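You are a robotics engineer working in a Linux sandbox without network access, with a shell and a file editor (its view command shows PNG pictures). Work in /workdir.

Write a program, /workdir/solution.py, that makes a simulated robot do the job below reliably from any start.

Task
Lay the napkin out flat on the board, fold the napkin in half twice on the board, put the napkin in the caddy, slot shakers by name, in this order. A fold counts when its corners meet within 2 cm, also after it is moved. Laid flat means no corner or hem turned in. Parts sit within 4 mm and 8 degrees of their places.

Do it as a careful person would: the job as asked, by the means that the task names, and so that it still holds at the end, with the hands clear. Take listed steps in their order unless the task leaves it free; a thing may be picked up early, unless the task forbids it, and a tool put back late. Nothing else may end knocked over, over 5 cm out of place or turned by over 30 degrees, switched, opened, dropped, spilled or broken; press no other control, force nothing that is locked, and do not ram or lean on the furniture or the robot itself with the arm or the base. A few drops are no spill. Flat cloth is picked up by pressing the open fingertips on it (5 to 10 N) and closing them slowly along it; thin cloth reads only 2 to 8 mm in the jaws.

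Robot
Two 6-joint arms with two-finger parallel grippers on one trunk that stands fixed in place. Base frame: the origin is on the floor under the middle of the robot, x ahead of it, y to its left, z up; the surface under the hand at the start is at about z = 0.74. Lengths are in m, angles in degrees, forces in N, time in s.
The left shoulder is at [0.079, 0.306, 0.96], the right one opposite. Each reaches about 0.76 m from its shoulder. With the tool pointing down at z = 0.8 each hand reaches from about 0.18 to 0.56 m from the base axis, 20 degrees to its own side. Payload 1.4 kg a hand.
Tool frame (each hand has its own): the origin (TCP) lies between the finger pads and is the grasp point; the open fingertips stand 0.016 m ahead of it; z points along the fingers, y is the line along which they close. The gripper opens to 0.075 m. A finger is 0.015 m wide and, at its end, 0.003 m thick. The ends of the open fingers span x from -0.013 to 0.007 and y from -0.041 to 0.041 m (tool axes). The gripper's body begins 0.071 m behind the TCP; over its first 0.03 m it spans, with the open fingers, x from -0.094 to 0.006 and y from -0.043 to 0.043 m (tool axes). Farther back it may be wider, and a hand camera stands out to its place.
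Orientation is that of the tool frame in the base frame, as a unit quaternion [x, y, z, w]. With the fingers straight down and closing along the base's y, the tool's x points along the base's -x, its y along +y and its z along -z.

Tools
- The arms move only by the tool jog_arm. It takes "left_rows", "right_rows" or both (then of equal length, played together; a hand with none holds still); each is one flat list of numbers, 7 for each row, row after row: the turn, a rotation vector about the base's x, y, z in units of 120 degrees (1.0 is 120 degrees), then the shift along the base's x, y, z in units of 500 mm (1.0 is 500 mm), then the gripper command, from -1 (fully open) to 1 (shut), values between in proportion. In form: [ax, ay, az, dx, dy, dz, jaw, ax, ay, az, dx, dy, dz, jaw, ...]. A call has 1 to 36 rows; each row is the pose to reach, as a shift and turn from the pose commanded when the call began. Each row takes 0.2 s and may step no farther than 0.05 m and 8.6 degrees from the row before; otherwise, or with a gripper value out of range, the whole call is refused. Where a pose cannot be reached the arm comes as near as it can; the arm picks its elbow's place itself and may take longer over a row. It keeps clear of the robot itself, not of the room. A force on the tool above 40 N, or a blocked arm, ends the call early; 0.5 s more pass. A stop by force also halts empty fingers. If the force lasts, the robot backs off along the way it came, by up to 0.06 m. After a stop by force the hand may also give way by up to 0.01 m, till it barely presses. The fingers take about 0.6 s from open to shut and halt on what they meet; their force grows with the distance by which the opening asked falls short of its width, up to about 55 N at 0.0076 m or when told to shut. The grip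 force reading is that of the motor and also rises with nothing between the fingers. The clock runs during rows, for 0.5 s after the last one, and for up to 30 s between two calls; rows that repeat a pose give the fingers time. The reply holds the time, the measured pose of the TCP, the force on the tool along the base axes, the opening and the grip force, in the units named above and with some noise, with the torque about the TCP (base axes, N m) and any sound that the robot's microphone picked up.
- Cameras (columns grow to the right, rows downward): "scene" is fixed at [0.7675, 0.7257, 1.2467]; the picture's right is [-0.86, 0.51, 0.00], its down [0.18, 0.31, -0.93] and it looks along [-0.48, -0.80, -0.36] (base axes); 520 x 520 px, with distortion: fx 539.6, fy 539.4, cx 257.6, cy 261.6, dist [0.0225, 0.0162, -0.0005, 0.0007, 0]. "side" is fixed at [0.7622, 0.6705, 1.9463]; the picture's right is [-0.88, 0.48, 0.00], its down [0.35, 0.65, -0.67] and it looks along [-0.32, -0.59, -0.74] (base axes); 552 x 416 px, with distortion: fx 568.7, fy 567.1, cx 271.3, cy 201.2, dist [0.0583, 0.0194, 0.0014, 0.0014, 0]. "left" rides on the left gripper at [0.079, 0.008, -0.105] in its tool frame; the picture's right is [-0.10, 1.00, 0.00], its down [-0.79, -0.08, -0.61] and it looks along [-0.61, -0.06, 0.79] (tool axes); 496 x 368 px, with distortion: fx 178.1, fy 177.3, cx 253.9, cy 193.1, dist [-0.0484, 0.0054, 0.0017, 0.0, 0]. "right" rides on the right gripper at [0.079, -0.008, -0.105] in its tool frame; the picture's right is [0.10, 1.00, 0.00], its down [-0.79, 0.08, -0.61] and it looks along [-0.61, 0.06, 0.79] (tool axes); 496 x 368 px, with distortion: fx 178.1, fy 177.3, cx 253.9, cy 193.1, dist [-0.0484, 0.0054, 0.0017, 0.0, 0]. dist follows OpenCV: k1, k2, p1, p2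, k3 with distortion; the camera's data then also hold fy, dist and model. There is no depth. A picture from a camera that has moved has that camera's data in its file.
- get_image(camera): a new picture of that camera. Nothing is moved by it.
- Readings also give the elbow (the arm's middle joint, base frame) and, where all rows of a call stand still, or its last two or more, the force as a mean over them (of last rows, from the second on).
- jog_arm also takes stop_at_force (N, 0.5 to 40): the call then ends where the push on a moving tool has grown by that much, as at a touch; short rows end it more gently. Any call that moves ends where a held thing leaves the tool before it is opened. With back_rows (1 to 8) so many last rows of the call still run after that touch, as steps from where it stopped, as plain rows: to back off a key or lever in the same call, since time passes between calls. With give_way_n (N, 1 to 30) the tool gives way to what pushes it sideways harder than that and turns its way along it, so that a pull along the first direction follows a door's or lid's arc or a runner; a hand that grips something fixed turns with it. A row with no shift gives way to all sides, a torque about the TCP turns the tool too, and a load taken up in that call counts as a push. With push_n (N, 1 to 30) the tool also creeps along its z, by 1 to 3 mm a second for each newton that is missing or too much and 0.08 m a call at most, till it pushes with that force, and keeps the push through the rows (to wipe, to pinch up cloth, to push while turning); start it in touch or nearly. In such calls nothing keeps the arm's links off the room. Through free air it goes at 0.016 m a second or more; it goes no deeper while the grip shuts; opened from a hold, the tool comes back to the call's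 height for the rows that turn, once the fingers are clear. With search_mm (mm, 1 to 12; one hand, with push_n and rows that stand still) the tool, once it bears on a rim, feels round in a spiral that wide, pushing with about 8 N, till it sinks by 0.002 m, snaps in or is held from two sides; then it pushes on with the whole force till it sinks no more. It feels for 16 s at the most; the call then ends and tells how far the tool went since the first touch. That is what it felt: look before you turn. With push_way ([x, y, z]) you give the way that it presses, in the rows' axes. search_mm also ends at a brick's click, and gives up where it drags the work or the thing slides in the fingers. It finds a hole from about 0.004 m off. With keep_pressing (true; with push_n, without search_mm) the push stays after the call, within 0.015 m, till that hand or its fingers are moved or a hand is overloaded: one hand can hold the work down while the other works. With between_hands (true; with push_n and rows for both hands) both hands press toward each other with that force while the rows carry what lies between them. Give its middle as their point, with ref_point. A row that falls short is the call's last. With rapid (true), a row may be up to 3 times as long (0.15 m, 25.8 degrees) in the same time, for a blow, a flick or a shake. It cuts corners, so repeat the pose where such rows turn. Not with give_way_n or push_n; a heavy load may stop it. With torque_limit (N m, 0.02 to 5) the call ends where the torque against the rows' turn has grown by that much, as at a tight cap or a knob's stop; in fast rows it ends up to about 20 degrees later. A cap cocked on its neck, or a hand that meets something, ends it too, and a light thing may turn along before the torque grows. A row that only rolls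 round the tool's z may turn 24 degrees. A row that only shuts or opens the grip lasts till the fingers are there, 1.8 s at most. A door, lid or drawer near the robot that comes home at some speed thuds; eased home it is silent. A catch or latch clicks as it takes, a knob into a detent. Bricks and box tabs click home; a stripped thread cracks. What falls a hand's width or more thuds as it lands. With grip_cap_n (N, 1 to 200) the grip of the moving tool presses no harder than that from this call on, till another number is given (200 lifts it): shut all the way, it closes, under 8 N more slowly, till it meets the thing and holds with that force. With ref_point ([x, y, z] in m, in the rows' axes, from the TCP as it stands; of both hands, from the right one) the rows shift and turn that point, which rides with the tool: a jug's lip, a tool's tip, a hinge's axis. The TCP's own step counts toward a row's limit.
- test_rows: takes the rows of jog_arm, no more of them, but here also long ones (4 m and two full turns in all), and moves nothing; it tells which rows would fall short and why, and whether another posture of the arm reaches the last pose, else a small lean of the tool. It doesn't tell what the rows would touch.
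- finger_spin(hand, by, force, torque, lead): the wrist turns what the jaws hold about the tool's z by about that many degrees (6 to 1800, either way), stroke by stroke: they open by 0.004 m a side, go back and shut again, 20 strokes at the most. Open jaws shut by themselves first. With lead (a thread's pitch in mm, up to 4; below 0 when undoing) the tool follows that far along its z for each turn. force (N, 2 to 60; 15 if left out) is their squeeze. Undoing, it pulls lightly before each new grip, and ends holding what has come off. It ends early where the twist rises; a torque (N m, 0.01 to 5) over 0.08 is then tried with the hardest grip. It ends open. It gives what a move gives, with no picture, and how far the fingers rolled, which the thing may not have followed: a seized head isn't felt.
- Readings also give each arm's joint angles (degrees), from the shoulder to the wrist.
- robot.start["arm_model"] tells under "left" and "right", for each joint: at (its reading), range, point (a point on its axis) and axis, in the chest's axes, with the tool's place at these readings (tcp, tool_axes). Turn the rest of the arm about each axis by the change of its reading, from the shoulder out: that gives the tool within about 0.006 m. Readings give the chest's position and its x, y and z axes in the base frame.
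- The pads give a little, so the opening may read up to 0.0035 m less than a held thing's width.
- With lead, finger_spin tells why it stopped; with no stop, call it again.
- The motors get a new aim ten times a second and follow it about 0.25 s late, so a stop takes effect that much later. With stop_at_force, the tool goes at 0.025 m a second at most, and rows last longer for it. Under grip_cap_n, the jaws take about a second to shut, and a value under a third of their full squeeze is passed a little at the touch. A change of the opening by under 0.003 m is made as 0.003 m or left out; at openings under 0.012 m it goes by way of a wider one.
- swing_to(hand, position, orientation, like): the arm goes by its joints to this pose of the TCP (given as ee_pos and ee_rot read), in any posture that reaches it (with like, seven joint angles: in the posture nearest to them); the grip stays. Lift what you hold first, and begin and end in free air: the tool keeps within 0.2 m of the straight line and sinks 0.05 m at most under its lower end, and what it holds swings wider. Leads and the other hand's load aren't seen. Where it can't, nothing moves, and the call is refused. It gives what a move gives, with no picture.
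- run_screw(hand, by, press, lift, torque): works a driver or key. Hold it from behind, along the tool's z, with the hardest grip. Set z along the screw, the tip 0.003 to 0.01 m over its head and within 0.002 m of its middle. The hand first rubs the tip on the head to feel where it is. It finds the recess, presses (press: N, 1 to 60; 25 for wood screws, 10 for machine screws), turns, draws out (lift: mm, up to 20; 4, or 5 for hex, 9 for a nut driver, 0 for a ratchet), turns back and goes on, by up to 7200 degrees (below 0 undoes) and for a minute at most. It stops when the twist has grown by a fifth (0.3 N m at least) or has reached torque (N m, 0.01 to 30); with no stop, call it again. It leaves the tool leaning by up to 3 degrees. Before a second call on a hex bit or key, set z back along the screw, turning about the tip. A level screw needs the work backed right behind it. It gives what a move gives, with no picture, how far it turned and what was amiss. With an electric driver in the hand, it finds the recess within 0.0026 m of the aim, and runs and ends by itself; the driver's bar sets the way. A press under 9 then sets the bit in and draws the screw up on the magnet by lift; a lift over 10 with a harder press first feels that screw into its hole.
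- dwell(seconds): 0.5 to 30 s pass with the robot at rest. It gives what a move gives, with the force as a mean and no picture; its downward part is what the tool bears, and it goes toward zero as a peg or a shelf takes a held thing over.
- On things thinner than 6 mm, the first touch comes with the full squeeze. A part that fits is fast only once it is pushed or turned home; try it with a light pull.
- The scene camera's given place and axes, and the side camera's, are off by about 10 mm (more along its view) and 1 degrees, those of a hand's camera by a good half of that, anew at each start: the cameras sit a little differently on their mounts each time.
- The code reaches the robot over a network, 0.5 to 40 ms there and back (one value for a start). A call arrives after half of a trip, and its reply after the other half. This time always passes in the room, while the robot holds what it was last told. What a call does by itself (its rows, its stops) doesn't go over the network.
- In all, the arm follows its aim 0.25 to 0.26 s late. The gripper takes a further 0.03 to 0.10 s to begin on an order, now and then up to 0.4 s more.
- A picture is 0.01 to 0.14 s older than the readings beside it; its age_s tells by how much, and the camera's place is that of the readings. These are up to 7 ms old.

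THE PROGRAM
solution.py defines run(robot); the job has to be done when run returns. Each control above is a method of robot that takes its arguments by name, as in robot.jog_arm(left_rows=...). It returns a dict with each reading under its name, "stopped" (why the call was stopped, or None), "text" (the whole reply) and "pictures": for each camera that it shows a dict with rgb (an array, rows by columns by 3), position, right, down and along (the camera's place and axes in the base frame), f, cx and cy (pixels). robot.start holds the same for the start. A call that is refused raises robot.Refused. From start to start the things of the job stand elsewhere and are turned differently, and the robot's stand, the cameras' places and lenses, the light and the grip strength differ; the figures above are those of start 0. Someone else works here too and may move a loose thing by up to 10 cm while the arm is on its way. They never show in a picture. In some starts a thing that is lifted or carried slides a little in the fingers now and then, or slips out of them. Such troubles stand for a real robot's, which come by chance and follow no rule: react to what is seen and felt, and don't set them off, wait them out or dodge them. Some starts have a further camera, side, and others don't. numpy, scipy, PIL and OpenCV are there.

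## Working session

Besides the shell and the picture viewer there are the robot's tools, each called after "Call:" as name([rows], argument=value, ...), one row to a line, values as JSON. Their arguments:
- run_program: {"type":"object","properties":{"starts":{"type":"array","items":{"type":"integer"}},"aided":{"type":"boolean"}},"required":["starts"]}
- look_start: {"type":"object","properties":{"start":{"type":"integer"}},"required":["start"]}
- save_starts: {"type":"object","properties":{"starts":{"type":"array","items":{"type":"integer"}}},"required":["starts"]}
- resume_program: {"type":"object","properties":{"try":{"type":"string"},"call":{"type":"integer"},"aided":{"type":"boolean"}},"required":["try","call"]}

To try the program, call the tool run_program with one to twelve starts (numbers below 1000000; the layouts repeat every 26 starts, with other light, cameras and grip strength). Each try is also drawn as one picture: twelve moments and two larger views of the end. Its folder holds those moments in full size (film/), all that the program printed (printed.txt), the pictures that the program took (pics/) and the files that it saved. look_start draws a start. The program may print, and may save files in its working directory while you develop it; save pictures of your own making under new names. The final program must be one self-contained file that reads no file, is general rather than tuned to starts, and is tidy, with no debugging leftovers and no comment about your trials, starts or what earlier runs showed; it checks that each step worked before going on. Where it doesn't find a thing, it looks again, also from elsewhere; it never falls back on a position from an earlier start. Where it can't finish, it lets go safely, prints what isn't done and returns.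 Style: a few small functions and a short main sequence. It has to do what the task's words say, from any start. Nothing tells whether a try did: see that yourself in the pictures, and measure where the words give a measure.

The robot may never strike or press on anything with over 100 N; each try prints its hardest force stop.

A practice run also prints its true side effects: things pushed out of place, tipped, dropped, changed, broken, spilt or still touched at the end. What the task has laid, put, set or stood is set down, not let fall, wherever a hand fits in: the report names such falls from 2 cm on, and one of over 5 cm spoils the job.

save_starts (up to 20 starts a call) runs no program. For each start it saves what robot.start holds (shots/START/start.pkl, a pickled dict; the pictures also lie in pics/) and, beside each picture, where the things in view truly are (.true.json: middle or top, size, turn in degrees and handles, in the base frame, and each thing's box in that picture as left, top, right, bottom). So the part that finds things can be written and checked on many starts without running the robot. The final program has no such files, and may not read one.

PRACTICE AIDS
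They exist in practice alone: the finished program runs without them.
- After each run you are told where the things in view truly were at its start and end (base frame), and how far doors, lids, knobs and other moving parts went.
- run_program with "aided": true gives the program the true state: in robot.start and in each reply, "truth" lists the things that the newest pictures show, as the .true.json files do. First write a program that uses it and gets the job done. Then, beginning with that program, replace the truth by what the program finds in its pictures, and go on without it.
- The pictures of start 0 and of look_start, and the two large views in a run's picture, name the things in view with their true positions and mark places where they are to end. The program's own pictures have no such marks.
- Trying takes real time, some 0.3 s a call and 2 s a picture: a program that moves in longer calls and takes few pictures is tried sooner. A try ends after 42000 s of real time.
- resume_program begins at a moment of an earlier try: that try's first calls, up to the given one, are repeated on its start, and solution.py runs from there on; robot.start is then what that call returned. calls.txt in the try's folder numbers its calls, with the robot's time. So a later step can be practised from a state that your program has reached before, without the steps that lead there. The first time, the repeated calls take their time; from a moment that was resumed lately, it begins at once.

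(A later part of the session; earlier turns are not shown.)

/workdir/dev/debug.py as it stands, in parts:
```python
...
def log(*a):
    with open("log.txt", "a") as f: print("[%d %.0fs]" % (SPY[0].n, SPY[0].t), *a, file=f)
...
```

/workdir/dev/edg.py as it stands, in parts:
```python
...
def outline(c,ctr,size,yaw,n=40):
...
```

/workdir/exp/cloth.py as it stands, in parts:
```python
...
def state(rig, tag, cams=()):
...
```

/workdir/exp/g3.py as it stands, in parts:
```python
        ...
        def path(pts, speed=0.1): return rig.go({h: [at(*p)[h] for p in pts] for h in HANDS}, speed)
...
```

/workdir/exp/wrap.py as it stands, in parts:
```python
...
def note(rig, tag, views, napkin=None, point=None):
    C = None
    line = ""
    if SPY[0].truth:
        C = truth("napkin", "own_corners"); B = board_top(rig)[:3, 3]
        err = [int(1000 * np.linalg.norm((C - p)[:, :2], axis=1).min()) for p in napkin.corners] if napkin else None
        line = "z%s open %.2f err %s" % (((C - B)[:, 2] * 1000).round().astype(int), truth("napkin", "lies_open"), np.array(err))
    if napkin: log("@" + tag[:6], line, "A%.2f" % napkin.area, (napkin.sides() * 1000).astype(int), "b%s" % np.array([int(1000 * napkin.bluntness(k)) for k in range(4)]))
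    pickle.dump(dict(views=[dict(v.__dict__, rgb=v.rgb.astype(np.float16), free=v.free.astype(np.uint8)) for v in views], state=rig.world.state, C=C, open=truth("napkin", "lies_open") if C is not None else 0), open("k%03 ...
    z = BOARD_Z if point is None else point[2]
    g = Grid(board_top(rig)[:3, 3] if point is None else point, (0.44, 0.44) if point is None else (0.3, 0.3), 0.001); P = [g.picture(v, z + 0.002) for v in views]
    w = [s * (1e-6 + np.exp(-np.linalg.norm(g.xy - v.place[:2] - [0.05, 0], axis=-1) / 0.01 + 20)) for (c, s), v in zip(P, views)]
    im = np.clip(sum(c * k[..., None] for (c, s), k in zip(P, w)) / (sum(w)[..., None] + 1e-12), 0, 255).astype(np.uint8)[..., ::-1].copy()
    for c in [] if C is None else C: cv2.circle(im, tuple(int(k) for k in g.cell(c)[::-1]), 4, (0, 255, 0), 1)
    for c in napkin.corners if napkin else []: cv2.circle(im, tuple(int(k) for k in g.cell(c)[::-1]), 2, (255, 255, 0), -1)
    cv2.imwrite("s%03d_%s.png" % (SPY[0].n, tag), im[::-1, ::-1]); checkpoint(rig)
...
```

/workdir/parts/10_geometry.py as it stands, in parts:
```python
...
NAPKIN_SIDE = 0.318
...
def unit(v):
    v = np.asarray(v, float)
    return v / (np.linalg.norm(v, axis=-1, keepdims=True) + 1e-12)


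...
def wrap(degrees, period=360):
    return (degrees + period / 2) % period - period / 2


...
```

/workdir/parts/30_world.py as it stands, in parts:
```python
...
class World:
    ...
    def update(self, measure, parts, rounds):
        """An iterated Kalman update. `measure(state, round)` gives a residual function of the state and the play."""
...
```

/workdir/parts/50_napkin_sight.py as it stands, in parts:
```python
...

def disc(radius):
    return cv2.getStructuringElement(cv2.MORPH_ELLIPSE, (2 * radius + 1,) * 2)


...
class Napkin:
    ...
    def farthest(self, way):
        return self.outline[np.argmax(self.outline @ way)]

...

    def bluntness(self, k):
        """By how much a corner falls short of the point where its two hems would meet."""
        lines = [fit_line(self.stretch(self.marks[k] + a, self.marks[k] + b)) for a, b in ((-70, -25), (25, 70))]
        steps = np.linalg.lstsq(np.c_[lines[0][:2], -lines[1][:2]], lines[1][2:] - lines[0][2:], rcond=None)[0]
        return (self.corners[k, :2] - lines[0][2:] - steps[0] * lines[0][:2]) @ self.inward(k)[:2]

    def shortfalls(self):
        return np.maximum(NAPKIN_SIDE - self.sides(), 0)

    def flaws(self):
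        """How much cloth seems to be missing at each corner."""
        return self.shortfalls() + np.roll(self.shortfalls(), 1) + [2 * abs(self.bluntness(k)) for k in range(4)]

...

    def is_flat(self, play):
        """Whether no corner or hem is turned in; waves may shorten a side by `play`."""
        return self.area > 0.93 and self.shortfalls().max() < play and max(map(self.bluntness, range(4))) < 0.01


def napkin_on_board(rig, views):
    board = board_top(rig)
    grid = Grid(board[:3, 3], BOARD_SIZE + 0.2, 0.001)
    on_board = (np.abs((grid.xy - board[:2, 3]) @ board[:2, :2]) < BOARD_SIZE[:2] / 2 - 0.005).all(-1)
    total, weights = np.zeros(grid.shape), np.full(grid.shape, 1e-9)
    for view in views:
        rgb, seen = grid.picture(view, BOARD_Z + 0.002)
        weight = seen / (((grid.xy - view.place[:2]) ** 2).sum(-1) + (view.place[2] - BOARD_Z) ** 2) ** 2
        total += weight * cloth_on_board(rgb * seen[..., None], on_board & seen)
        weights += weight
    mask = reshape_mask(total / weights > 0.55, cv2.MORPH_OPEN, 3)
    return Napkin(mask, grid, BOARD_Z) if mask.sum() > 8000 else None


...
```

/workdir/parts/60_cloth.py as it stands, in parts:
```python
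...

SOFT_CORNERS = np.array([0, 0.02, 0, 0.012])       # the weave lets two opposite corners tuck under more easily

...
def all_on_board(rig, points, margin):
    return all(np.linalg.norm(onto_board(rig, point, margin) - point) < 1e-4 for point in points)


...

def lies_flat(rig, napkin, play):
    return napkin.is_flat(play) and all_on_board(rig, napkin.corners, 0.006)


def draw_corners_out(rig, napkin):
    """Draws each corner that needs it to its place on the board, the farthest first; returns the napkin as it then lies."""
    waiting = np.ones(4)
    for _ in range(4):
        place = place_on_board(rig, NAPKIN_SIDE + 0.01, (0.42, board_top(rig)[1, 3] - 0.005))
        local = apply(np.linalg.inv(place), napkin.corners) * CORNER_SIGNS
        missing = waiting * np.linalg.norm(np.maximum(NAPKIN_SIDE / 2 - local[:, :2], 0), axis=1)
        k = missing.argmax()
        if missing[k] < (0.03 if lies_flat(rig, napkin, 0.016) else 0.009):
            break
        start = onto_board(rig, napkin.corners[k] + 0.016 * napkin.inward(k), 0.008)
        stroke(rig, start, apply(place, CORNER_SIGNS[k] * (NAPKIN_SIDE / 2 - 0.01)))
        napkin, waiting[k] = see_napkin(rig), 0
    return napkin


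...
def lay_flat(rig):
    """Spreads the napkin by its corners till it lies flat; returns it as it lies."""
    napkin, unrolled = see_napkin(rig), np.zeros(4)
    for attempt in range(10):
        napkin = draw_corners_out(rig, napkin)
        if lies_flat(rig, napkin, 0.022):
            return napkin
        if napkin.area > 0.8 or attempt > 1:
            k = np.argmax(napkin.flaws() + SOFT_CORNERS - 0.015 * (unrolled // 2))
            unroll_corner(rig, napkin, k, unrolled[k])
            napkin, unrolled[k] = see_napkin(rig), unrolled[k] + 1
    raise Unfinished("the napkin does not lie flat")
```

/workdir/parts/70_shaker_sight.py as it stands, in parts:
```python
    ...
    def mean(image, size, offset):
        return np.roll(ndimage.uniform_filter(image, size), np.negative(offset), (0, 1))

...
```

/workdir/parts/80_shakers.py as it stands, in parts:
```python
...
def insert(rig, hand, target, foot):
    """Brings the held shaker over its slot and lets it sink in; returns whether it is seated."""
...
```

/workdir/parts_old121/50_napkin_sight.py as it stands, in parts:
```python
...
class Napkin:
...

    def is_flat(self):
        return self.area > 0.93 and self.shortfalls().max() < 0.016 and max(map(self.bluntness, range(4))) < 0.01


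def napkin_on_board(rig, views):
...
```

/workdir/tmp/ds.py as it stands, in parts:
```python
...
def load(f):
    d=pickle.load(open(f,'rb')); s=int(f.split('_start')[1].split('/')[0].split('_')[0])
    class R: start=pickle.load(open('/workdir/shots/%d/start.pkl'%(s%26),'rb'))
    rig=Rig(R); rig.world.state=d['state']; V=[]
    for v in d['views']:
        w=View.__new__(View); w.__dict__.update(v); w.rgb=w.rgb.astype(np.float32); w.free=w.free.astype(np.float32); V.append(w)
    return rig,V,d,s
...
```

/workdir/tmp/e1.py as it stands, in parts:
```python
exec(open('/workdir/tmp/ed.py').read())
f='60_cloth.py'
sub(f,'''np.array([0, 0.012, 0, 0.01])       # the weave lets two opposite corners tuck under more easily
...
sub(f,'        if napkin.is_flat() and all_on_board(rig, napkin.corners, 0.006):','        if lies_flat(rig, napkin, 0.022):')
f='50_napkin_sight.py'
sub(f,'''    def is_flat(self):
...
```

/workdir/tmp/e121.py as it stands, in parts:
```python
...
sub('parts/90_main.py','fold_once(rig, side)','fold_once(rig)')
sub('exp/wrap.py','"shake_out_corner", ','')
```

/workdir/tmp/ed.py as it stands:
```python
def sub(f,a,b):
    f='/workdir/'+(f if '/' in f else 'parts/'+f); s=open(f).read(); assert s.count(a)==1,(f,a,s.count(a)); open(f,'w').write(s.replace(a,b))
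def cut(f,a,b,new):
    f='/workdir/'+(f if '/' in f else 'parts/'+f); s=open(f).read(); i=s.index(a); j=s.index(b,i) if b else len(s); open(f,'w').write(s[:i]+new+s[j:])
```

View /workdir/tmp/m.png

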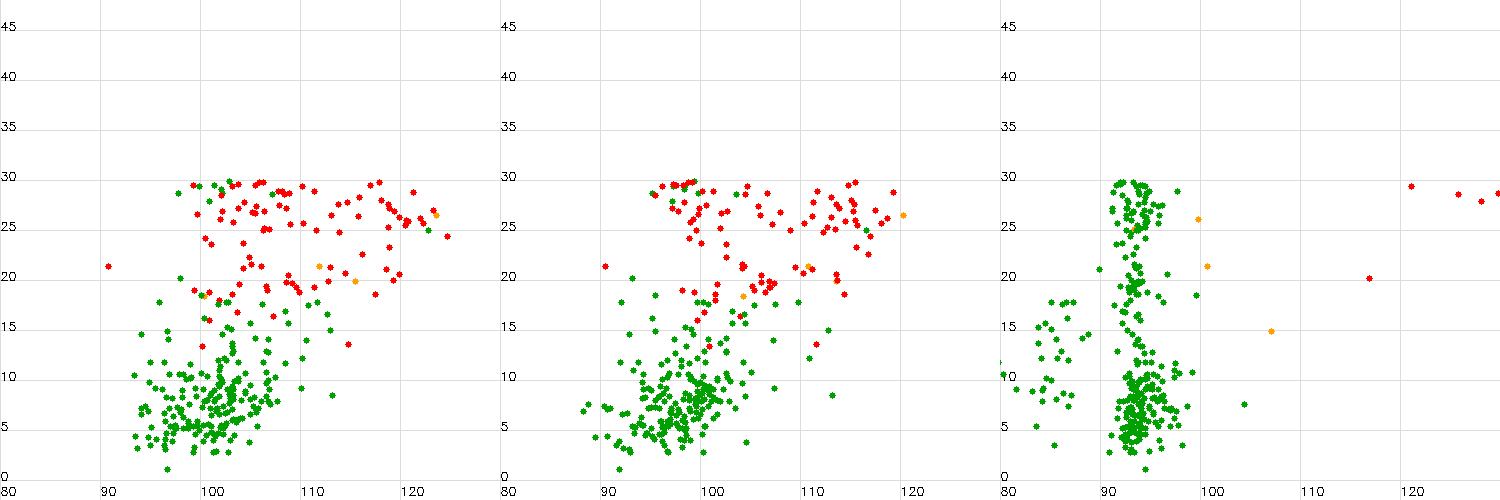

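```bash
cd /workdir; cp -r parts parts_old122; python3 - <<'E'
import sys; sys.path.insert(0,'tmp')
from ed import *
cut('50_napkin_sight.py','    def bluntness(self, k):','    def shortfalls','''    def angles(self):
        """The angle between the hems at each corner; one that is turned in is blunt."""
        hems = [[unit(self.outline[(mark + step) % len(self.outline)] - self.outline[mark]) for step in (-35, 35)] for mark in self.marks]
        return np.degrees(np.arccos([before @ after for before, after in hems]))

''')
sub('50_napkin_sight.py',"[2 * abs(self.bluntness(k)) for k in range(4)]","0.002 * np.maximum(self.angles() - 100, 0)")
cut('50_napkin_sight.py','    def is_flat(self, play):','\n\ndef napkin_on_board','''    def is_flat(self):
        """Whether no corner or hem is turned in."""
        return self.area > 0.92 and (self.shortfalls() < HEM_PLAY).all() and self.angles().max() < 108
''')
sub('50_napkin_sight.py','def disc(radius):','HEM_PLAY = np.array([0.024, 0.016, 0.024, 0.024])  # how much waves may shorten the sides; the near one rolls in most easily\n\n\ndef disc(radius):')
sub('60_cloth.py',"SOFT_CORNERS = np.array([0, 0.02, 0, 0.012])       # the weave lets two opposite corners tuck under more easily","SOFT_CORNER = np.array([0, 0.012, 0, 0])           # the weave lets the near left corner tuck under most easily")
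sub('60_cloth.py',"SOFT_CORNERS - 0.015","SOFT_CORNER - 0.015")
sub('60_cloth.py',"def lies_flat(rig, napkin, play):\n    return napkin.is_flat(play) and","def lies_flat(rig, napkin):\n    return napkin.is_flat() and")
sub('60_cloth.py',"lies_flat(rig, napkin, 0.016)","lies_flat(rig, napkin)")
sub('60_cloth.py',"lies_flat(rig, napkin, 0.022)","lies_flat(rig, napkin)")
sub('60_cloth.py',"        missing = waiting * np.linalg.norm(np.maximum(NAPKIN_SIDE / 2 - local[:, :2], 0), axis=1)\n",
"        astray = [0.01 * (not all_on_board(rig, [corner], 0.006)) for corner in napkin.corners]\n        missing = waiting * (np.linalg.norm(np.maximum(NAPKIN_SIDE / 2 - local[:, :2], 0), axis=1) + astray)\n")
sub('60_cloth.py',"        if napkin.area > 0.8 or attempt > 1:","        if attempt > 1 or napkin.area > 0.8 and not napkin.is_flat():")
sub('exp/wrap.py','"b%s" % np.array([int(1000 * napkin.bluntness(k)) for k in range(4)])','"a%s" % napkin.angles().astype(int)')
E
grep -n "HEM_AIMS =" -A2 parts_old12[01]/62_folds.py; grep -n "def first_fold" -A32 parts_old121/62_folds.py
python3 - <<'E'
import glob,re,numpy as np
for r in (117,118,119,120,121,122):
    for d in sorted(glob.glob('/workdir/runs/%d_*'%r)):
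        try: L=open(d+'/log.txt').read().split('\n')
        except: continue
        P=None; sl=None
        for l in L:
            m=re.search(r'\] side (-?1)',l)
            if m: side=int(m.group(1))
            m=re.search(r'slack1 (\S+)',l)
            if m: sl=m.group(1)
            m=re.search(r'[#=](placed|strip) (\[\[.*?\]\])',l)
            if m:
                C=np.array(eval(m.group(2)))
                if m.group(1)=='placed': P=C; T=np.array(eval(re.search(r'tips (\[\[.*?\]\])',l).group(1)))
                elif P is not None:
                    f=lambda v:'%4d%4d%3d'%tuple(v)
                    print(r,d[-4:],'%2d'%side,'sl',sl,'tips',f(T[0]-P[1]),f(T[1]-P[0]),'span',int(np.linalg.norm(T[0]-T[1])),'| L',f(C[2]-C[1]),'R',f(C[3]-C[0]),'top',int(np.linalg.norm(C[2]-C[3])),'low',int(np.linalg.norm(C[1]-C[0])),'| moveL',f(C[2]-T[0])[:8],'moveR',f(C[3]-T[1])[:8],'C1mv',f(C[1]-P[1])[:8],'C0mv',f(C[0]-P[0])[:8]); P=None
E
```

```text
parts_old120/62_folds.py:12:HEM_AIMS = {-1: {"left": [0.009, -0.004, 0], "right": [-0.005, -0.004, 0]},
parts_old120/62_folds.py-13-            1: {"left": [0.003, 0.004, 0], "right": [0, 0.004, 0]}}
parts_old120/62_folds.py-14-STRIP, SQUARE = (NAPKIN_SIDE / 2, NAPKIN_SIDE), (NAPKIN_SIDE / 2, NAPKIN_SIDE / 2)
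83:def first_fold(rig, napkin, depth, least_gap):
84-    """Lifts the flat napkin by its near corners and lays it down doubled; returns whether it stayed in the hands."""
85-    left, right = napkin.corners[1:3]
86-    hem = hem_frame(left, right)
87-    # The weave gives differently at the two corners: the left is pushed in along its diagonal, the right pleated.
88-    pinches = {"left": hem_pinch(left, hem[:3, :3] @ direction(135), depth, 45, 0),
89-               "right": pleat(right, hem[:3, :3] @ direction(45), 45, 0.012, 0.045)}
90-    pinches["left"].hold = HOLDS[0]
91-    try:
92-        if not pick_up(rig, pinches) or min(map(rig.gap, HANDS)) < least_gap:
93-            return False
94-        grips = grips_at(rig, hem, {"left": [0.66 * depth, 0.161 - 0.7 * depth, 0], "right": [0.0045, -0.148, 0]})
95-        move_hem(rig, [(hem @ pose([0.04, 0, 0.17]), grips)], 0.1)
96-        hem = drape(rig, grips)
97-        grips["left"] = shifted(grips["left"], -0.008 * LEFT)
98-        move_hem(rig, [(hem @ pose(step), grips) for step in LOWERING[0]], 0.06, LEFT)
99-        hem = lower_hem(rig)
100-        move_hem(rig, [(hem @ pose(step), grips) for step in LOWERING[1]], 0.06)
101-        rig.settle({hand: hem @ pose(LOWERING[1, 1]) @ T for hand, T in grips.items()}, 0.002, tries=1); probe("placed")
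102-        slip_off(rig, "left", apply(hem, [[0.004, 0.15, 0.014], [0.004, 0.19, 0.014]]))
103-    except Unfinished as trouble:
104-        log("TROUBLE", trouble); probe("lost")
105-        return False
106-    finally:
107-        let_go(rig, pinches)
108-    return True
109-
110-
111-def fold_once(rig):
112-    """Lays the napkin flat and folds it in half, open toward the robot; returns it as it lies."""
113-    for attempt, depth in enumerate((0.027, 0.028, 0.029, 0.031, 0.027, 0.034)):
114-        if first_fold(rig, push_away(rig, lay_flat(rig)), depth, 0.00135 if attempt < 2 else 0):
115-            TAG[0] = "strip"Traceback (most recent call last):
  File "<stdin>", line 18, in <module>
NameError: name 'side' is not defined. Did you mean: 'slice'?
```

```bash
cd /workdir; cat > tmp/f1tab.py <<'E'
import glob,re,sys,numpy as np
for r in sys.argv[1].split(','):
    for d in sorted(glob.glob('/workdir/runs/%s_*'%r)):
        try: L=open(d+'/log.txt').read().split('\n')
        except: continue
        P=None; sl=None; side=0
        for l in L:
            m=re.search(r'\] side (-?1)',l)
            if m: side=int(m.group(1))
            m=re.search(r'slack1 (\S+)',l)
            if m: sl=m.group(1)
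            m=re.search(r'[#=](placed|strip) (\[\[.*?\]\])',l)
            if m:
                C=np.array(eval(m.group(2)))
                if m.group(1)=='placed': P=C; T=np.array(eval(re.search(r'tips (\[\[.*?\]\])',l).group(1)))
                elif P is not None:
                    f=lambda v:'%4d%4d%3d'%tuple(v)
                    print(r,d[-4:],'%2d'%side,'sl',sl,'tips',f(T[0]-P[1]),f(T[1]-P[0]),'span',int(np.linalg.norm(T[0]-T[1])),'| L',f(C[2]-C[1]),'R',f(C[3]-C[0]),'top',int(np.linalg.norm(C[2]-C[3])),'low',int(np.linalg.norm(C[1]-C[0])),'| mvL',f(C[2]-T[0])[:8],'mvR',f(C[3]-T[1])[:8],'C1',f(C[1]-P[1])[:8],'C0',f(C[0]-P[0])[:8]); P=None
E
python3 tmp/f1tab.py 118,119,120,121,122
```

```text
118 3198  0 sl 12 tips   17 -22 10   13  15 10 span 279 | L   -5 -10  0 R    4   7  1 top 299 low 316 | mvL  -22  12 mvR   -9  -8 C1    0   0 C0    0   0
118 3199  0 sl 12 tips   18 -32 10   12  16 12 span 274 | L   -3 -27  1 R   14   9 16 top 281 low 320 | mvL  -21   5 mvR    1  -7 C1    0   0 C0   -1   0
118 3200  0 sl 9 tips   17 -20 11   15  18 11 span 281 | L    1 -15  3 R    7   8 11 top 295 low 318 | mvL  -14   5 mvR   -9  -9 C1    2   0 C0   -1   1
118 3204  0 sl 9 tips   19 -18 12   16  14 11 span 283 | L   -4  -7  3 R   10   4  1 top 304 low 315 | mvL  -23  11 mvR   -6 -10 C1    0   0 C0    0   0
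118 3205  0 sl 14 tips   19 -23 12   13  18 12 span 277 | L   -6 -11  0 R   20  15 22 top 294 low 317 | mvL  -25  11 mvR    7  -3 C1    0  -1 C0    0   0
118 3207  0 sl 8 tips   18 -21 11   10  14 12 span 281 | L   -7 -10  0 R    1   4  1 top 301 low 315 | mvL  -25  11 mvR   -8 -10 C1    0   0 C0    1   0
118 3208  0 sl 11 tips   20 -24 12   11  13 10 span 280 | L    6  -9  1 R   10   9  1 top 299 low 317 | mvL  -14  14 mvR   -1  -5 C1    0  -1 C0    0  -1
118 3213  0 sl 10 tips   17 -23 11    9  13 11 span 279 | L   -3  -8 12 R    2   9  0 top 298 low 316 | mvL  -20  16 mvR   -7  -5 C1    0   1 C0    0  -1
118 3214  0 sl 9 tips   22 -21 12   13  12 11 span 282 | L   -1  -7  0 R    5   7  1 top 302 low 316 | mvL  -22  15 mvR   -8  -5 C1    1   1 C0    0   0
118 3215  0 sl 10 tips   18 -21 11   15  14 10 span 282 | L    1  -7  1 R    7   9  1 top 302 low 318 | mvL  -17  15 mvR   -8  -5 C1    0   1 C0    0   0
118 3217  0 sl 7 tips   20 -20 11   16  14 11 span 284 | L   -4 -12  8 R   11   6  1 top 300 low 318 | mvL  -23   7 mvR   -6  -9 C1    1  -1 C0   -1  -1
118 3220  0 sl 7 tips   20 -20 11   15  15 12 span 283 | L   -2 -13  0 R   10   9  1 top 296 low 318 | mvL  -21   6 mvR   -5  -7 C1    1  -1 C0    0  -1
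119 3149  0 sl 10 tips   26 -25 12   12  15 12 span 276 | L   -9 -29  0 R    6   4  1 top 282 low 315 | mvL  -34  -5 mvR   -6 -11 C1    1  -1 C0    0   0
119 3150  0 sl 13 tips   19 -23  9   14  14 12 span 278 | L   -4  -8  0 R    4   6  1 top 302 low 316 | mvL  -23  15 mvR  -10  -9 C1    0   0 C0    0  -1
119 3158  0 sl 10 tips   19 -22  8   15  14 11 span 281 | L    3 -14  1 R    5   9  1 top 299 low 322 | mvL  -33  24 mvR  -12   5 C1  -17  16 C0   -2  10
119 3159  0 sl 9 tips   20 -18 15    8  25 11 span 279 | L   57  -8  1 R   -2  21  0 top 295 low 320 | mvL    7  31 mvR  -13  18 C1  -30  21 C0   -3  22
119 3203  0 sl 7 tips   19 -19 12   14  16 11 span 285 | L   -1 -10  9 R    6  11  1 top 299 low 320 | mvL  -19   9 mvR   -9  -5 C1    1   0 C0   -1   0
119 3206  0 sl 8 tips   19 -20 11   18  16 11 span 283 | L   -1 -14 13 R   11   6  1 top 298 low 318 | mvL  -19   4 mvR   -8 -11 C1    1  -2 C0   -1  -1
119 3219  0 sl 11 tips   20 -24 11   20  16 11 span 280 | L    4  -8  1 R   11  11  1 top 301 low 320 | mvL  -15  16 mvR   -9  -5 C1    1   0 C0    0   0
119 3221  0 sl 12 tips   30 -21 11    9  22 11 span 277 | L   18  -4  1 R    7  12 10 top 305 low 321 | mvL  -35  36 mvR   -6   4 C1  -23  19 C0   -4  14
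120 3224 -1 sl 4 tips   25 -12 16   11  20 10 span 285 | L   20  -2  1 R    3  18  1 top 299 low 319 | mvL  -37  30 mvR   -8  12 C1  -32  20 C0    0  14
120 3225 -1 sl 10 tips   28 -29 11    5  13 12 span 279 | L   10 -25  1 R    3  12  1 top 283 low 319 | mvL  -17   4 mvR   -3  -1 C1    1   0 C0   -1   0
120 3226  1 sl 4 tips   21 -15 12   13  14 11 span 286 | L    6  -1  6 R    6  10  1 top 303 low 314 | mvL  -15  14 mvR   -6  -4 C1    0   0 C0    1   0
120 3227 -1 sl 8 tips   23 -26 11   14  12 12 span 282 | L  -10 -14  1 R   10   5  1 top 297 low 318 | mvL  -32  12 mvR   -4  -6 C1    1   0 C0    0   1
120 3228 -1 sl 3 tips   30 -19 25    9  19 11 span 284 | L   68 -20  1 R    7  13 12 top 294 low 319 | mvL    5  16 mvR    5   6 C1  -33  17 C0    7  12
120 3230 -1 sl 7 tips   25 -24 11   14   8 11 span 285 | L   -9 -15  3 R   13   4  1 top 298 low 317 | mvL  -33   8 mvR   -2  -5 C1    1  -1 C0   -1  -1
120 3231 -1 sl 14 tips   31 -24 12    4  15 11 span 278 | L    5 -15  1 R   12  15 24 top 288 low 317 | mvL  -25   7 mvR    7  -1 C1    1  -2 C0   -1  -1
120 3233  1 sl 10 tips   25 -13 11   10  20 10 span 282 | L    8  -6  1 R    0  14  1 top 295 low 315 | mvL  -16   7 mvR  -10  -7 C1    1   0 C0    0  -1
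120 3243 -1 sl 9 tips   28 -25 11   17  11 12 span 283 | L    1 -15 11 R   12   5  1 top 298 low 318 | mvL  -26  10 mvR   -5  -6 C1    1   0 C0    0   0
120 3247 -1 sl 10 tips   34 -24 14   -2  14  9 span 281 | L   10 -13  1 R  -21   5  1 top 301 low 323 | mvL  -24  11 mvR  -18  -9 C1    0   0 C0    1   0
121 3253 -1 sl None tips   22 -27 12   11  12 12 span 280 | L  -19 -38  0 R    9   1  1 top 282 low 319 | mvL  -49  -6 mvR   -1  -6 C1   -8   5 C0    1   5
121 3256 -1 sl None tips   16 -26 12   16   9 12 span 283 | L  -17 -22  5 R   17  -1  0 top 297 low 317 | mvL  -38  13 mvR    2   0 C1   -5   9 C0    1  10
121 3257 -1 sl None tips   19 -23 12   10  12 12 span 281 | L  -24 -24  0 R   15   2 19 top 296 low 316 | mvL  -48   3 mvR    4  -6 C1   -5   4 C0   -1   4
121 3261 -1 sl None tips   20 -23 10   13  15 12 span 282 | L  -13 -22 -1 R   10   3  1 top 297 low 320 | mvL  -44   8 mvR   -1  -5 C1  -11   7 C0    2   7
121 3269 -1 sl None tips   22 -24 13   18  14 11 span 281 | L  -14 -19  6 R   18   0  8 top 303 low 319 | mvL  -41  13 mvR   -1  -6 C1   -5   8 C0   -1   8
121 3272 -1 sl None tips   11 -27 10   27   9 11 span 282 | L  -23 -25  0 R   24  -5 14 top 300 low 319 | mvL  -40  12 mvR   -2  -5 C1   -6  10 C0    1   9
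122 3276 -1 sl 12 tips   26 -24 10   13  17 12 span 277 | L   11 -10  4 R    2  16 13 top 295 low 321 | mvL  -30  23 mvR   -7   2 C1  -15   9 C0    4   3
122 3277 -1 sl 5 tips   34 -14 14   30  22 20 span 285 | L   33  -2  1 R   16  11  8 top 308 low 320 | mvL    4   6 mvR   -8 -16 C1    5  -6 C0    6  -5
122 3278  1 sl 9 tips   22 -19 12   13  16 11 span 281 | L    3  -7  1 R   -4  18  2 top 295 low 320 | mvL  -23   7 mvR   -7  -7 C1   -4  -5 C0   10  -9
122 3279 -1 sl 2 tips   28 -15 11   21  12 12 span 287 | L    8  -2  1 R    5  14  3 top 304 low 320 | mvL  -19   7 mvR   -5 -10 C1    1  -6 C0   11 -12
122 3282 -1 sl 12 tips   27 -22 12   21  18 11 span 279 | L   12 -19  1 R    5  10 12 top 285 low 315 | mvL  -28   8 mvR   -8   2 C1  -13   5 C0    8  10
122 3283 -1 sl 6 tips   27 -21 11   14  14 13 span 284 | L    4  -6  5 R   -1  14  0 top 301 low 321 | mvL  -16   9 mvR   -7  -8 C1    7  -6 C0    8  -8
122 3285  1 sl 9 tips   25 -19 11   15  19 12 span 281 | L    9  -4  5 R   17   9 20 top 293 low 306 | mvL  -10  12 mvR  -12   0 C1    6  -3 C0  -14  10
122 3287 -1 sl 8 tips   29 -21 11    8  17 13 span 282 | L   18 -11  6 R    4  14 10 top 297 low 322 | mvL  -15   4 mvR    5 -12 C1   -4  -6 C0    9  -9
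122 3289 -1 sl 14 tips   30 -18 10    5  24 12 span 276 | L    9 -11  2 R    7  12  1 top 298 low 321 | mvL  -43  21 mvR  -10   0 C1  -22  14 C0  -12  12
122 3295 -1 sl 12 tips   26 -25 12   14  16 11 span 279 | L   13  -1  1 R    1  19  4 top 302 low 320 | mvL   -9  13 mvR   -3 -11 C1    4 -11 C0   10 -14
122 3298 -1 sl 10 tips   27 -24 11   23  17 11 span 278 | L   11  -3  1 R    5  17  2 top 302 low 322 | mvL  -12  15 mvR   -9  -9 C1    4  -6 C0    9  -9
```

```bash
cd /workdir; cat > tmp/f2tab.py <<'E'
import glob,re,sys,numpy as np
rows=[]
for r in sys.argv[1].split(','):
    for d in sorted(glob.glob('/workdir/runs/%s_*'%r)):
        try: L=open(d+'/log.txt').read().split('\n')
        except: continue
        S=A=H=None; last=None
        for l in L:
            m=re.search(r'[#=](strip|again|heldA|heldE|top2|mid|low|downA|square) (\[\[.*?\]\])',l)
            if not m: continue
            t=m.group(1); C=np.array(eval(m.group(2)))
            if t in('strip','again'): S=C; ST={}
            elif S is None: continue
            elif t!='square':
                ST[t]=(C,np.array(eval(re.search(r'tips (\[\[.*?\]\])',l).group(1))))
            elif 'heldA' in ST:
                H=ST['heldA'][0]; side=-1 if H[1,2]+H[2,2]>H[0,2]+H[3,2] else 1
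                o=[0,3,2,1] if side==-1 else [1,2,3,0]; M=np.array([1,-side,1])
                g=lambda C,i,j:(C[o[i]]-C[o[j]])*M
                f=lambda v:'%4d%4d%3d'%tuple(v)
                lo=ST.get('low',ST.get('downA'))
                if np.abs(g(C,2,3)).max()>45: continue
                print(r,d[-4:],'%2d'%side,'base',f(g(S,1,0)),'flipend',f(g(S,2,3)),'| held',f(g(H,2,3)),'low',f(g(lo[0],2,3)) if lo else '','| fin base',f(g(C,1,0)),'in-out',f(g(C,2,3)),'out',f(g(C,3,0)),'sp',int(max(np.linalg.norm(a-b) for a in C for b in C)))
                rows.append([int(r),side,*g(S,1,0)[:2],*g(S,2,3)[:2],*g(C,1,0)[:2],*g(C,2,3)[:2]]); S=None
R=np.array(rows); np.set_printoptions(suppress=True,precision=2)
for sd in(-1,1):
    Q=R[R[:,1]==sd]
    if len(Q)<6: continue
    X=np.c_[np.ones(len(Q)),Q[:,2:6]]
    for j,nm in ((6,'base x'),(7,'base y'),(8,'in-out x'),(9,'in-out y')):
        b=np.linalg.lstsq(X,Q[:,j],rcond=None)[0]; print(sd,len(Q),nm,'mean %.1f sd %.1f'%(Q[:,j].mean(),Q[:,j].std()),b,'res %.1f'%(X@b-Q[:,j]).std())
E
python3 tmp/f2tab.py 115,116,117,118,119,120,121,122
```

```text
115 2378 -1 base    9   9  1 flipend   -2  -4  2 | held   -1  -1 12 low   -8   0 10 | fin base    3  10  1 in-out  -12 -10  0 out   15  12  6 sp 20
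115 2404 -1 base    4  12  1 flipend   -8  -7  1 | held   -9  -9 -4 low   -6  10 -6 | fin base    4   7  2 in-out  -24   1  9 out   27  21 14 sp 36
115 2430 -1 base    4   7  1 flipend   -7 -13  5 | held   -7  -7  8 low   -9  -8  1 | fin base    1   3  1 in-out   -3 -21-11 out   -7  26 23 sp 35
115 2431 -1 base   -2  15  0 flipend    4  -5  1 | held    2   1  8 low   -5  -2  7 | fin base   -4  17  0 in-out   -8  -7 -5 out    7  10  5 sp 17
115 2456 -1 base    4   9  1 flipend   -9  -7  1 | held   -4  -4  9 low  -10   5  6 | fin base    4  13  0 in-out  -22  -2  2 out   17   7 31 sp 36
115 2457 -1 base    4   8  1 flipend   -3  -4  0 | held   -8  -1  9 low  -11  -3  3 | fin base   -5  13  0 in-out  -11 -15  0 out    8  41 17 sp 45
115 3044 -1 base    5  30 12 flipend    1  -6  6 | held    1  -6  5 low    3  -5  5 | fin base  -23  71-10 in-out    2  -3  5 out  -72  67-20 sp 100
115 3096 -1 base    5   9  1 flipend   -3 -10  7 | held   -3 -10  7 low    1 -11  7 | fin base  -13  -9 12 in-out    1 -11  7 out  -66 -27-13 sp 75
115 3122  1 base   -5   8 11 flipend    8  -6 11 | held    8  -7 16 low  -13 -12  9 | fin base   -5   3  1 in-out  -29  -5  5 out   31  22 19 sp 44
118 3198 -1 base    4   7  1 flipend   -5 -10  0 | held  -14   5  8 low  -20  10  7 | fin base    0   5  0 in-out  -16  -4  6 out   12   6  6 sp 17
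118 3200  1 base    5 -17 24 flipend    1 -17  3 | held   -3  -7  9 low  -15   6  1 | fin base   -8  -9 20 in-out  -18  -7-19 out   23   7 47 sp 52
118 3204 -1 base   10   4  1 flipend   -4  -7  3 | held    1   1 19 low   -9  -8 17 | fin base    5   6  1 in-out  -22 -15 -8 out    9  14  8 sp 27
118 3205  1 base   -6  11  0 flipend   20 -15 22 | held   19 -15 23 low   20 -12 22 | fin base  -26   7 -2 in-out    4  -3  1 out  -26   9-17 sp 32
118 3207  1 base    0  -4 -2 flipend   -5 -16  0 | held  -17  -6  2 low  -12  17 -4 | fin base   -8   0  0 in-out   -9  24  9 out   14  -3 17 sp 35
118 3214 -1 base    5   7  1 flipend   -1  -7  0 | held   -2  -2  2 low   -3   1  1 | fin base   -1   7  1 in-out   -5 -10  5 out   16  12 22 sp 29
118 3215 -1 base    7   9  1 flipend    1  -7  1 | held  -11 -10  7 low  -14   7  7 | fin base    6   8  1 in-out  -16  -6 -1 out   16 -10 13 sp 27
118 3217 -1 base   11   6  1 flipend   -4 -12  8 | held  -12 -14 12 low  -20   1 12 | fin base    7   4  1 in-out  -20 -15 -6 out   20  25 12 sp 34
118 3220 -1 base   10   9  1 flipend   -2 -13  0 | held   -7  -8 13 low  -16   2  9 | fin base    8   9  1 in-out  -21 -13 -4 out   -7  44 10 sp 45
119 3149 -1 base    6   4  1 flipend   -9 -29  0 | held   -5  -5 19 low  -13  -1 16 | fin base    3  -1  0 in-out  -17  29 16 out   24  10  7 sp 46
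119 3150 -1 base    4   6  1 flipend   -4  -8  0 | held  -11  -8  9 low  -16  10  6 | fin base    1   2  1 in-out  -17   2  5 out   13  -2 14 sp 19
119 3158 -1 base    5   9  1 flipend    3 -14  1 | held   -4  -5  9 low   -9   6  5 | fin base    2   6  1 in-out  -11   2 -1 out   10  14 10 sp 19
119 3203  1 base   -1  10  9 flipend    5 -12  1 | held   -4  -3 -5 low    0   4 -3 | fin base   -2  10  1 in-out   -2   4  5 out   21 -18  5 sp 36
119 3206 -1 base   11   6  1 flipend   -1 -14 13 | held   -1   0  6 low   -6  -1  4 | fin base    8   5  1 in-out   -7 -10 -2 out    4  11 13 sp 17
119 3219 -1 base   11  11  1 flipend    4  -8  1 | held   -1  -1 -2 low   -1   3 -2 | fin base   11   4  1 in-out   -3  -5 -4 out   16   6 16 sp 23
119 3221 -1 base    7  12 10 flipend   18  -4  1 | held    5   4  1 low    3  -3  2 | fin base    2  12  7 in-out   -1  -3 -4 out   16   0  4 sp 21
120 3224 -1 base    3  18  1 flipend   20  -2  1 | held    9   8 -1 low   10  -7  1 | fin base    5  12  1 in-out    5  -4  0 out    8  29 21 sp 36
120 3226 -1 base    6  10  1 flipend    6  -1  6 | held    8   3  4 low    8   1  4 | fin base  -15  -7  4 in-out    7   0  3 out   -7  14 -5 sp 26
120 3227 -1 base   10   5  1 flipend  -10 -14  1 | held  -11  -9 14 low  -16  11 10 | fin base    8   0  1 in-out  -24   1 -1 out   15  15  7 sp 24
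120 3230 -1 base   13   4  1 flipend   -9 -15  3 | held   -5  -4 20 low  -16   4 16 | fin base   13  -5  1 in-out  -32   1 -6 out   16  18 26 sp 42
120 3231  1 base    5  15  1 flipend   12 -15 24 | held    9 -16 22 low    4  -9 17 | fin base   -9   5 11 in-out   -4  -2  5 out   -2  19 -8 sp 24
120 3233  1 base    8   6  1 flipend    0 -14  1 | held   -7  -8 -2 low   -7  11 -4 | fin base    5   5  1 in-out    1  -5  5 out  -12  15  7 sp 20
120 3243 -1 base   12   5  1 flipend    1 -15 11 | held   12  -6 17 low  -11 -16  6 | fin base    7   1  1 in-out  -29   2-14 out   22   7 23 sp 32
120 3247 -1 base  -21   5  1 flipend   10 -13  1 | held   -5  -6  2 low  -10   5  0 | fin base    7  -1  1 in-out   -6   1 -1 out    2   6  7 sp 14
122 3276 -1 base    4  15 13 flipend   12  -9  4 | held    2   1 14 low   -5  -5 12 | fin base   -4  10  1 in-out  -14 -18-10 out    0   8 10 sp 24
122 3282 -1 base    5  10 12 flipend   12 -19  1 | held   -3  -4 10 low   -9  -2  8 | fin base    6   3  2 in-out  -11 -17 -5 out   -1   9 12 sp 21
122 3283 -1 base   -1  14  0 flipend    4  -6  5 | held   -4  -4 13 low  -12   2 11 | fin base    0  10  0 in-out  -11 -10  4 out   14   1  6 sp 21
122 3285  1 base    9   4  5 flipend   17  -9 20 | held    1   1  4 low   -3  -1  4 | fin base   11   6  1 in-out    9  -3  0 out  -25  10  0 sp 36
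122 3287 -1 base    4  14 10 flipend   18 -11  6 | held    1   1-10 low    5   2 -9 | fin base    2  10  2 in-out   -3  -2 -7 out    4   4 10 sp 11
122 3289 -1 base    7  13  1 flipend    9 -11  2 | held   -2  -3  8 low   -8   1  6 | fin base   12  10  0 in-out   -9 -17-10 out    8  11 16 sp 21
122 3298 -1 base    5  17  2 flipend   11  -3  1 | held    6   6 -2 low    7  -5  0 | fin base    3  14  1 in-out   -3 -13  4 out    4   3  5 sp 25
-1 32 base x mean 2.0 sd 7.6 [ 6.3   0.26 -0.87  0.34 -0.25] res 5.8
-1 32 base y mean 7.8 sd 12.9 [-17.15  -0.05   2.48  -0.53  -0.14] res 6.4
-1 32 in-out x mean -11.3 sd 9.7 [-12.42  -0.26   0.46   0.44   0.29] res 7.0
-1 32 in-out y mean -6.0 sd 9.3 [-12.37  -0.25   0.15  -0.19  -0.68] res 8.3
1 8 base x mean -5.2 sd 10.2 [20.36  1.52  0.06 -0.46  1.96] res 2.3
1 8 base y mean 3.4 sd 5.4 [ 2.89  0.05  0.51 -0.02  0.12] res 2.3
1 8 in-out x mean -6.0 sd 11.6 [-32.56   1.05   0.5    0.59  -1.4 ] res 7.3
1 8 in-out y mean 0.4 sd 9.4 [-1.59 -0.48  0.2  -0.68 -0.54] res 7.5
```

```bash
cd /workdir; cat > tmp/hemerr.py <<'E'
import sys,glob,pickle,re,numpy as np
sys.path.insert(0,'tmp')
src=''.join(open(f).read() for f in sorted(glob.glob('/workdir/parts/*.py')))
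G={}; exec(src,G)
class W:
    def __init__(s,st): s.state=st
    def frame(s,name): x,y,a=s.state[40:43]; return G['pose']([x,y,G['TABLE_Z']],G['turn'](a*G['UP']))
class R: pass
f4=lambda v:'%4d%4d'%tuple(np.round(np.asarray(v)[:2]*1000))
for r in sys.argv[1].split(','):
  for d in sorted(glob.glob('/workdir/runs/%s_*'%r)):
    for l in open(d+'/log.txt'):
        m=re.search(r'\[(\d+) \d+s\] #placed (\[\[.*?\]\]) tips (\[\[.*?\]\])',l)
        if not m: continue
        n=int(m.group(1)); P=np.array(eval(m.group(2)))/1000; T=np.array(eval(m.group(3)))/1000
        f=[f for f in sorted(glob.glob(d+'/k*_first_fold.pkl')) if int(f.split('/k')[-1][:3])<n][-1]
        k=pickle.load(open(f,'rb')); V=[]
        for v in k['views']:
            w=G['View'].__new__(G['View']); w.__dict__.update(v,rgb=v['rgb'].astype(np.float32),free=v['free'].astype(np.float32)); V.append(w)
        rg=R(); rg.world=W(k['state']); nap=G['napkin_on_board'](rg,V); B=G['board_top'](rg)[:3,3]
        a,b=nap.farthest(G['direction'](135)),nap.farthest(G['direction'](-135))
        print(r,d[-4:],'seen-true L',f4(a-k['C'][1]),'R',f4(b-k['C'][0]),'| moved since L',f4(P[1]+B-k['C'][1]),'R',f4(P[0]+B-k['C'][0]),'| tip-seen L',f4(T[0]+B-a),'R',f4(T[1]+B-b),'| yaw %.1f'%(G['heading_of'](a-b)-90))
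E
python3 tmp/hemerr.py 118,120,122
```

```text
118 3198 seen-true L    0  -1 R    4   0 | moved since L   -1   0 R   -7  -1 | tip-seen L   16 -21 R    2  15 | yaw 1.6
118 3199 seen-true L    1  -2 R    3   1 | moved since L   -1   0 R    0   0 | tip-seen L   17 -29 R    8  15 | yaw -11.7
118 3200 seen-true L    2  -2 R    2  -2 | moved since L    3  -1 R   -8  -4 | tip-seen L   18 -19 R    4  16 | yaw 2.7
118 3204 seen-true L    2  -1 R    3   0 | moved since L    1   1 R   -9  -3 | tip-seen L   18 -16 R    5  10 | yaw 1.5
118 3205 seen-true L    1  -2 R    2   0 | moved since L    2   1 R   -8  -2 | tip-seen L   20 -19 R    3  16 | yaw 4.7
118 3207 seen-true L    2  -1 R    1   1 | moved since L    0   0 R   -3  -1 | tip-seen L   17 -19 R    5  12 | yaw -3.1
118 3208 seen-true L    3  -2 R    1  -1 | moved since L    1   2 R   -6   0 | tip-seen L   18 -20 R    4  14 | yaw 0.1
118 3213 seen-true L    0  -2 R    4   1 | moved since L   -1   0 R    0   0 | tip-seen L   15 -21 R    6  13 | yaw -6.4
118 3214 seen-true L    1  -2 R    3  -1 | moved since L   -1   0 R   -7   1 | tip-seen L   21 -19 R    3  14 | yaw 2.4
118 3215 seen-true L    1  -3 R    3  -2 | moved since L    1   0 R   -8  -2 | tip-seen L   18 -19 R    4  14 | yaw 1.7
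118 3217 seen-true L    2  -1 R    2   0 | moved since L    1   0 R  -11   1 | tip-seen L   18 -20 R    3  15 | yaw 2.8
118 3220 seen-true L    2  -1 R    3  -1 | moved since L    1   0 R   -8  -1 | tip-seen L   19 -19 R    4  15 | yaw 3.4
120 3224 seen-true L   -4  22 R    5   0 | moved since L   -2  -1 R   -5   0 | tip-seen L   27 -35 R    1  20 | yaw -3.9
120 3225 seen-true L    2  -1 R    2   1 | moved since L    0   0 R   -1   0 | tip-seen L   26 -28 R    1  13 | yaw -2.5
120 3226 seen-true L    1  -2 R    3  -1 | moved since L    0   0 R   -5  -1 | tip-seen L   20 -13 R    5  14 | yaw -3.4
120 3227 seen-true L    1  -2 R    3   1 | moved since L    2   1 R  -11  -2 | tip-seen L   23 -24 R    0   9 | yaw -4.2
120 3228 seen-true L   -2  24 R    0  -2 | moved since L   -3  -1 R   -5   0 | tip-seen L   29 -44 R    3  21 | yaw -7.0
120 3230 seen-true L    2  -1 R    2   1 | moved since L    3   1 R  -13   0 | tip-seen L   26 -22 R   -1   7 | yaw 0.8
120 3231 seen-true L    2  -1 R    1   1 | moved since L    1   1 R   -5  -1 | tip-seen L   31 -23 R   -2  13 | yaw 6.3
120 3233 seen-true L    3  -1 R    2   2 | moved since L   -2  -2 R   -4  -2 | tip-seen L   20 -14 R    4  17 | yaw -2.4
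120 3243 seen-true L    2  -3 R    3  -2 | moved since L    2   0 R  -15  -2 | tip-seen L   28 -22 R   -1  11 | yaw -0.5
120 3247 seen-true L    4  -1 R    0   1 | moved since L    2   1 R   -1  -1 | tip-seen L   32 -21 R   -3  11 | yaw 8.9
122 3276 seen-true L   -1   0 R    4   1 | moved since L   -2  -1 R   -7  -3 | tip-seen L   24 -25 R    1  13 | yaw -3.3
122 3277 seen-true L   10   1 R    2   2 | moved since L    4  -6 R  -27 -10 | tip-seen L   27 -21 R    1  10 | yaw 2.4
122 3278 seen-true L    1  -3 R    3  -1 | moved since L    0   0 R    0  -1 | tip-seen L   21 -16 R   10  16 | yaw -0.1
122 3279 seen-true L    2   2 R    1   0 | moved since L    1  -2 R  -19  -1 | tip-seen L   27 -20 R    0  11 | yaw 1.9
122 3282 seen-true L    2  -1 R    1   1 | moved since L    4  -1 R  -19  -3 | tip-seen L   29 -22 R    1  14 | yaw 5.4
122 3283 seen-true L    1  -1 R    2   0 | moved since L    1   1 R  -10  -3 | tip-seen L   27 -19 R    1  12 | yaw 2.6
122 3285 seen-true L    3   0 R    2  -1 | moved since L    0   0 R   -3  -2 | tip-seen L   22 -19 R   10  18 | yaw 3.5
122 3287 seen-true L    2   0 R    1   2 | moved since L    1   1 R   -6  -2 | tip-seen L   28 -20 R    2  12 | yaw 0.2
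122 3289 seen-true L    0  15 R    2   2 | moved since L   -1  -1 R   -2  -1 | tip-seen L   30 -34 R    1  22 | yaw 4.1
122 3295 seen-true L    2  -2 R    3   2 | moved since L    1   0 R  -10  -2 | tip-seen L   25 -22 R    1  13 | yaw -3.3
122 3298 seen-true L    3  -1 R    2   0 | moved since L    4  -2 R  -18  -3 | tip-seen L   28 -25 R    2  15 | yaw 1.0
```

```bash
cd /workdir; python3 - <<'E'
import glob,cv2,numpy as np
ims=[]
for d in ('120_start3224','120_start3228','122_start3289','122_start3277'):
    fs=sorted(glob.glob('runs/%s/s*_first_fold.png'%d))[-2:]
    ims.append(np.vstack([cv2.resize(cv2.imread(f),(400,400)) for f in fs]))
cv2.imwrite('tmp/m.png',np.hstack(ims))
E
```

```text
(no output)
```

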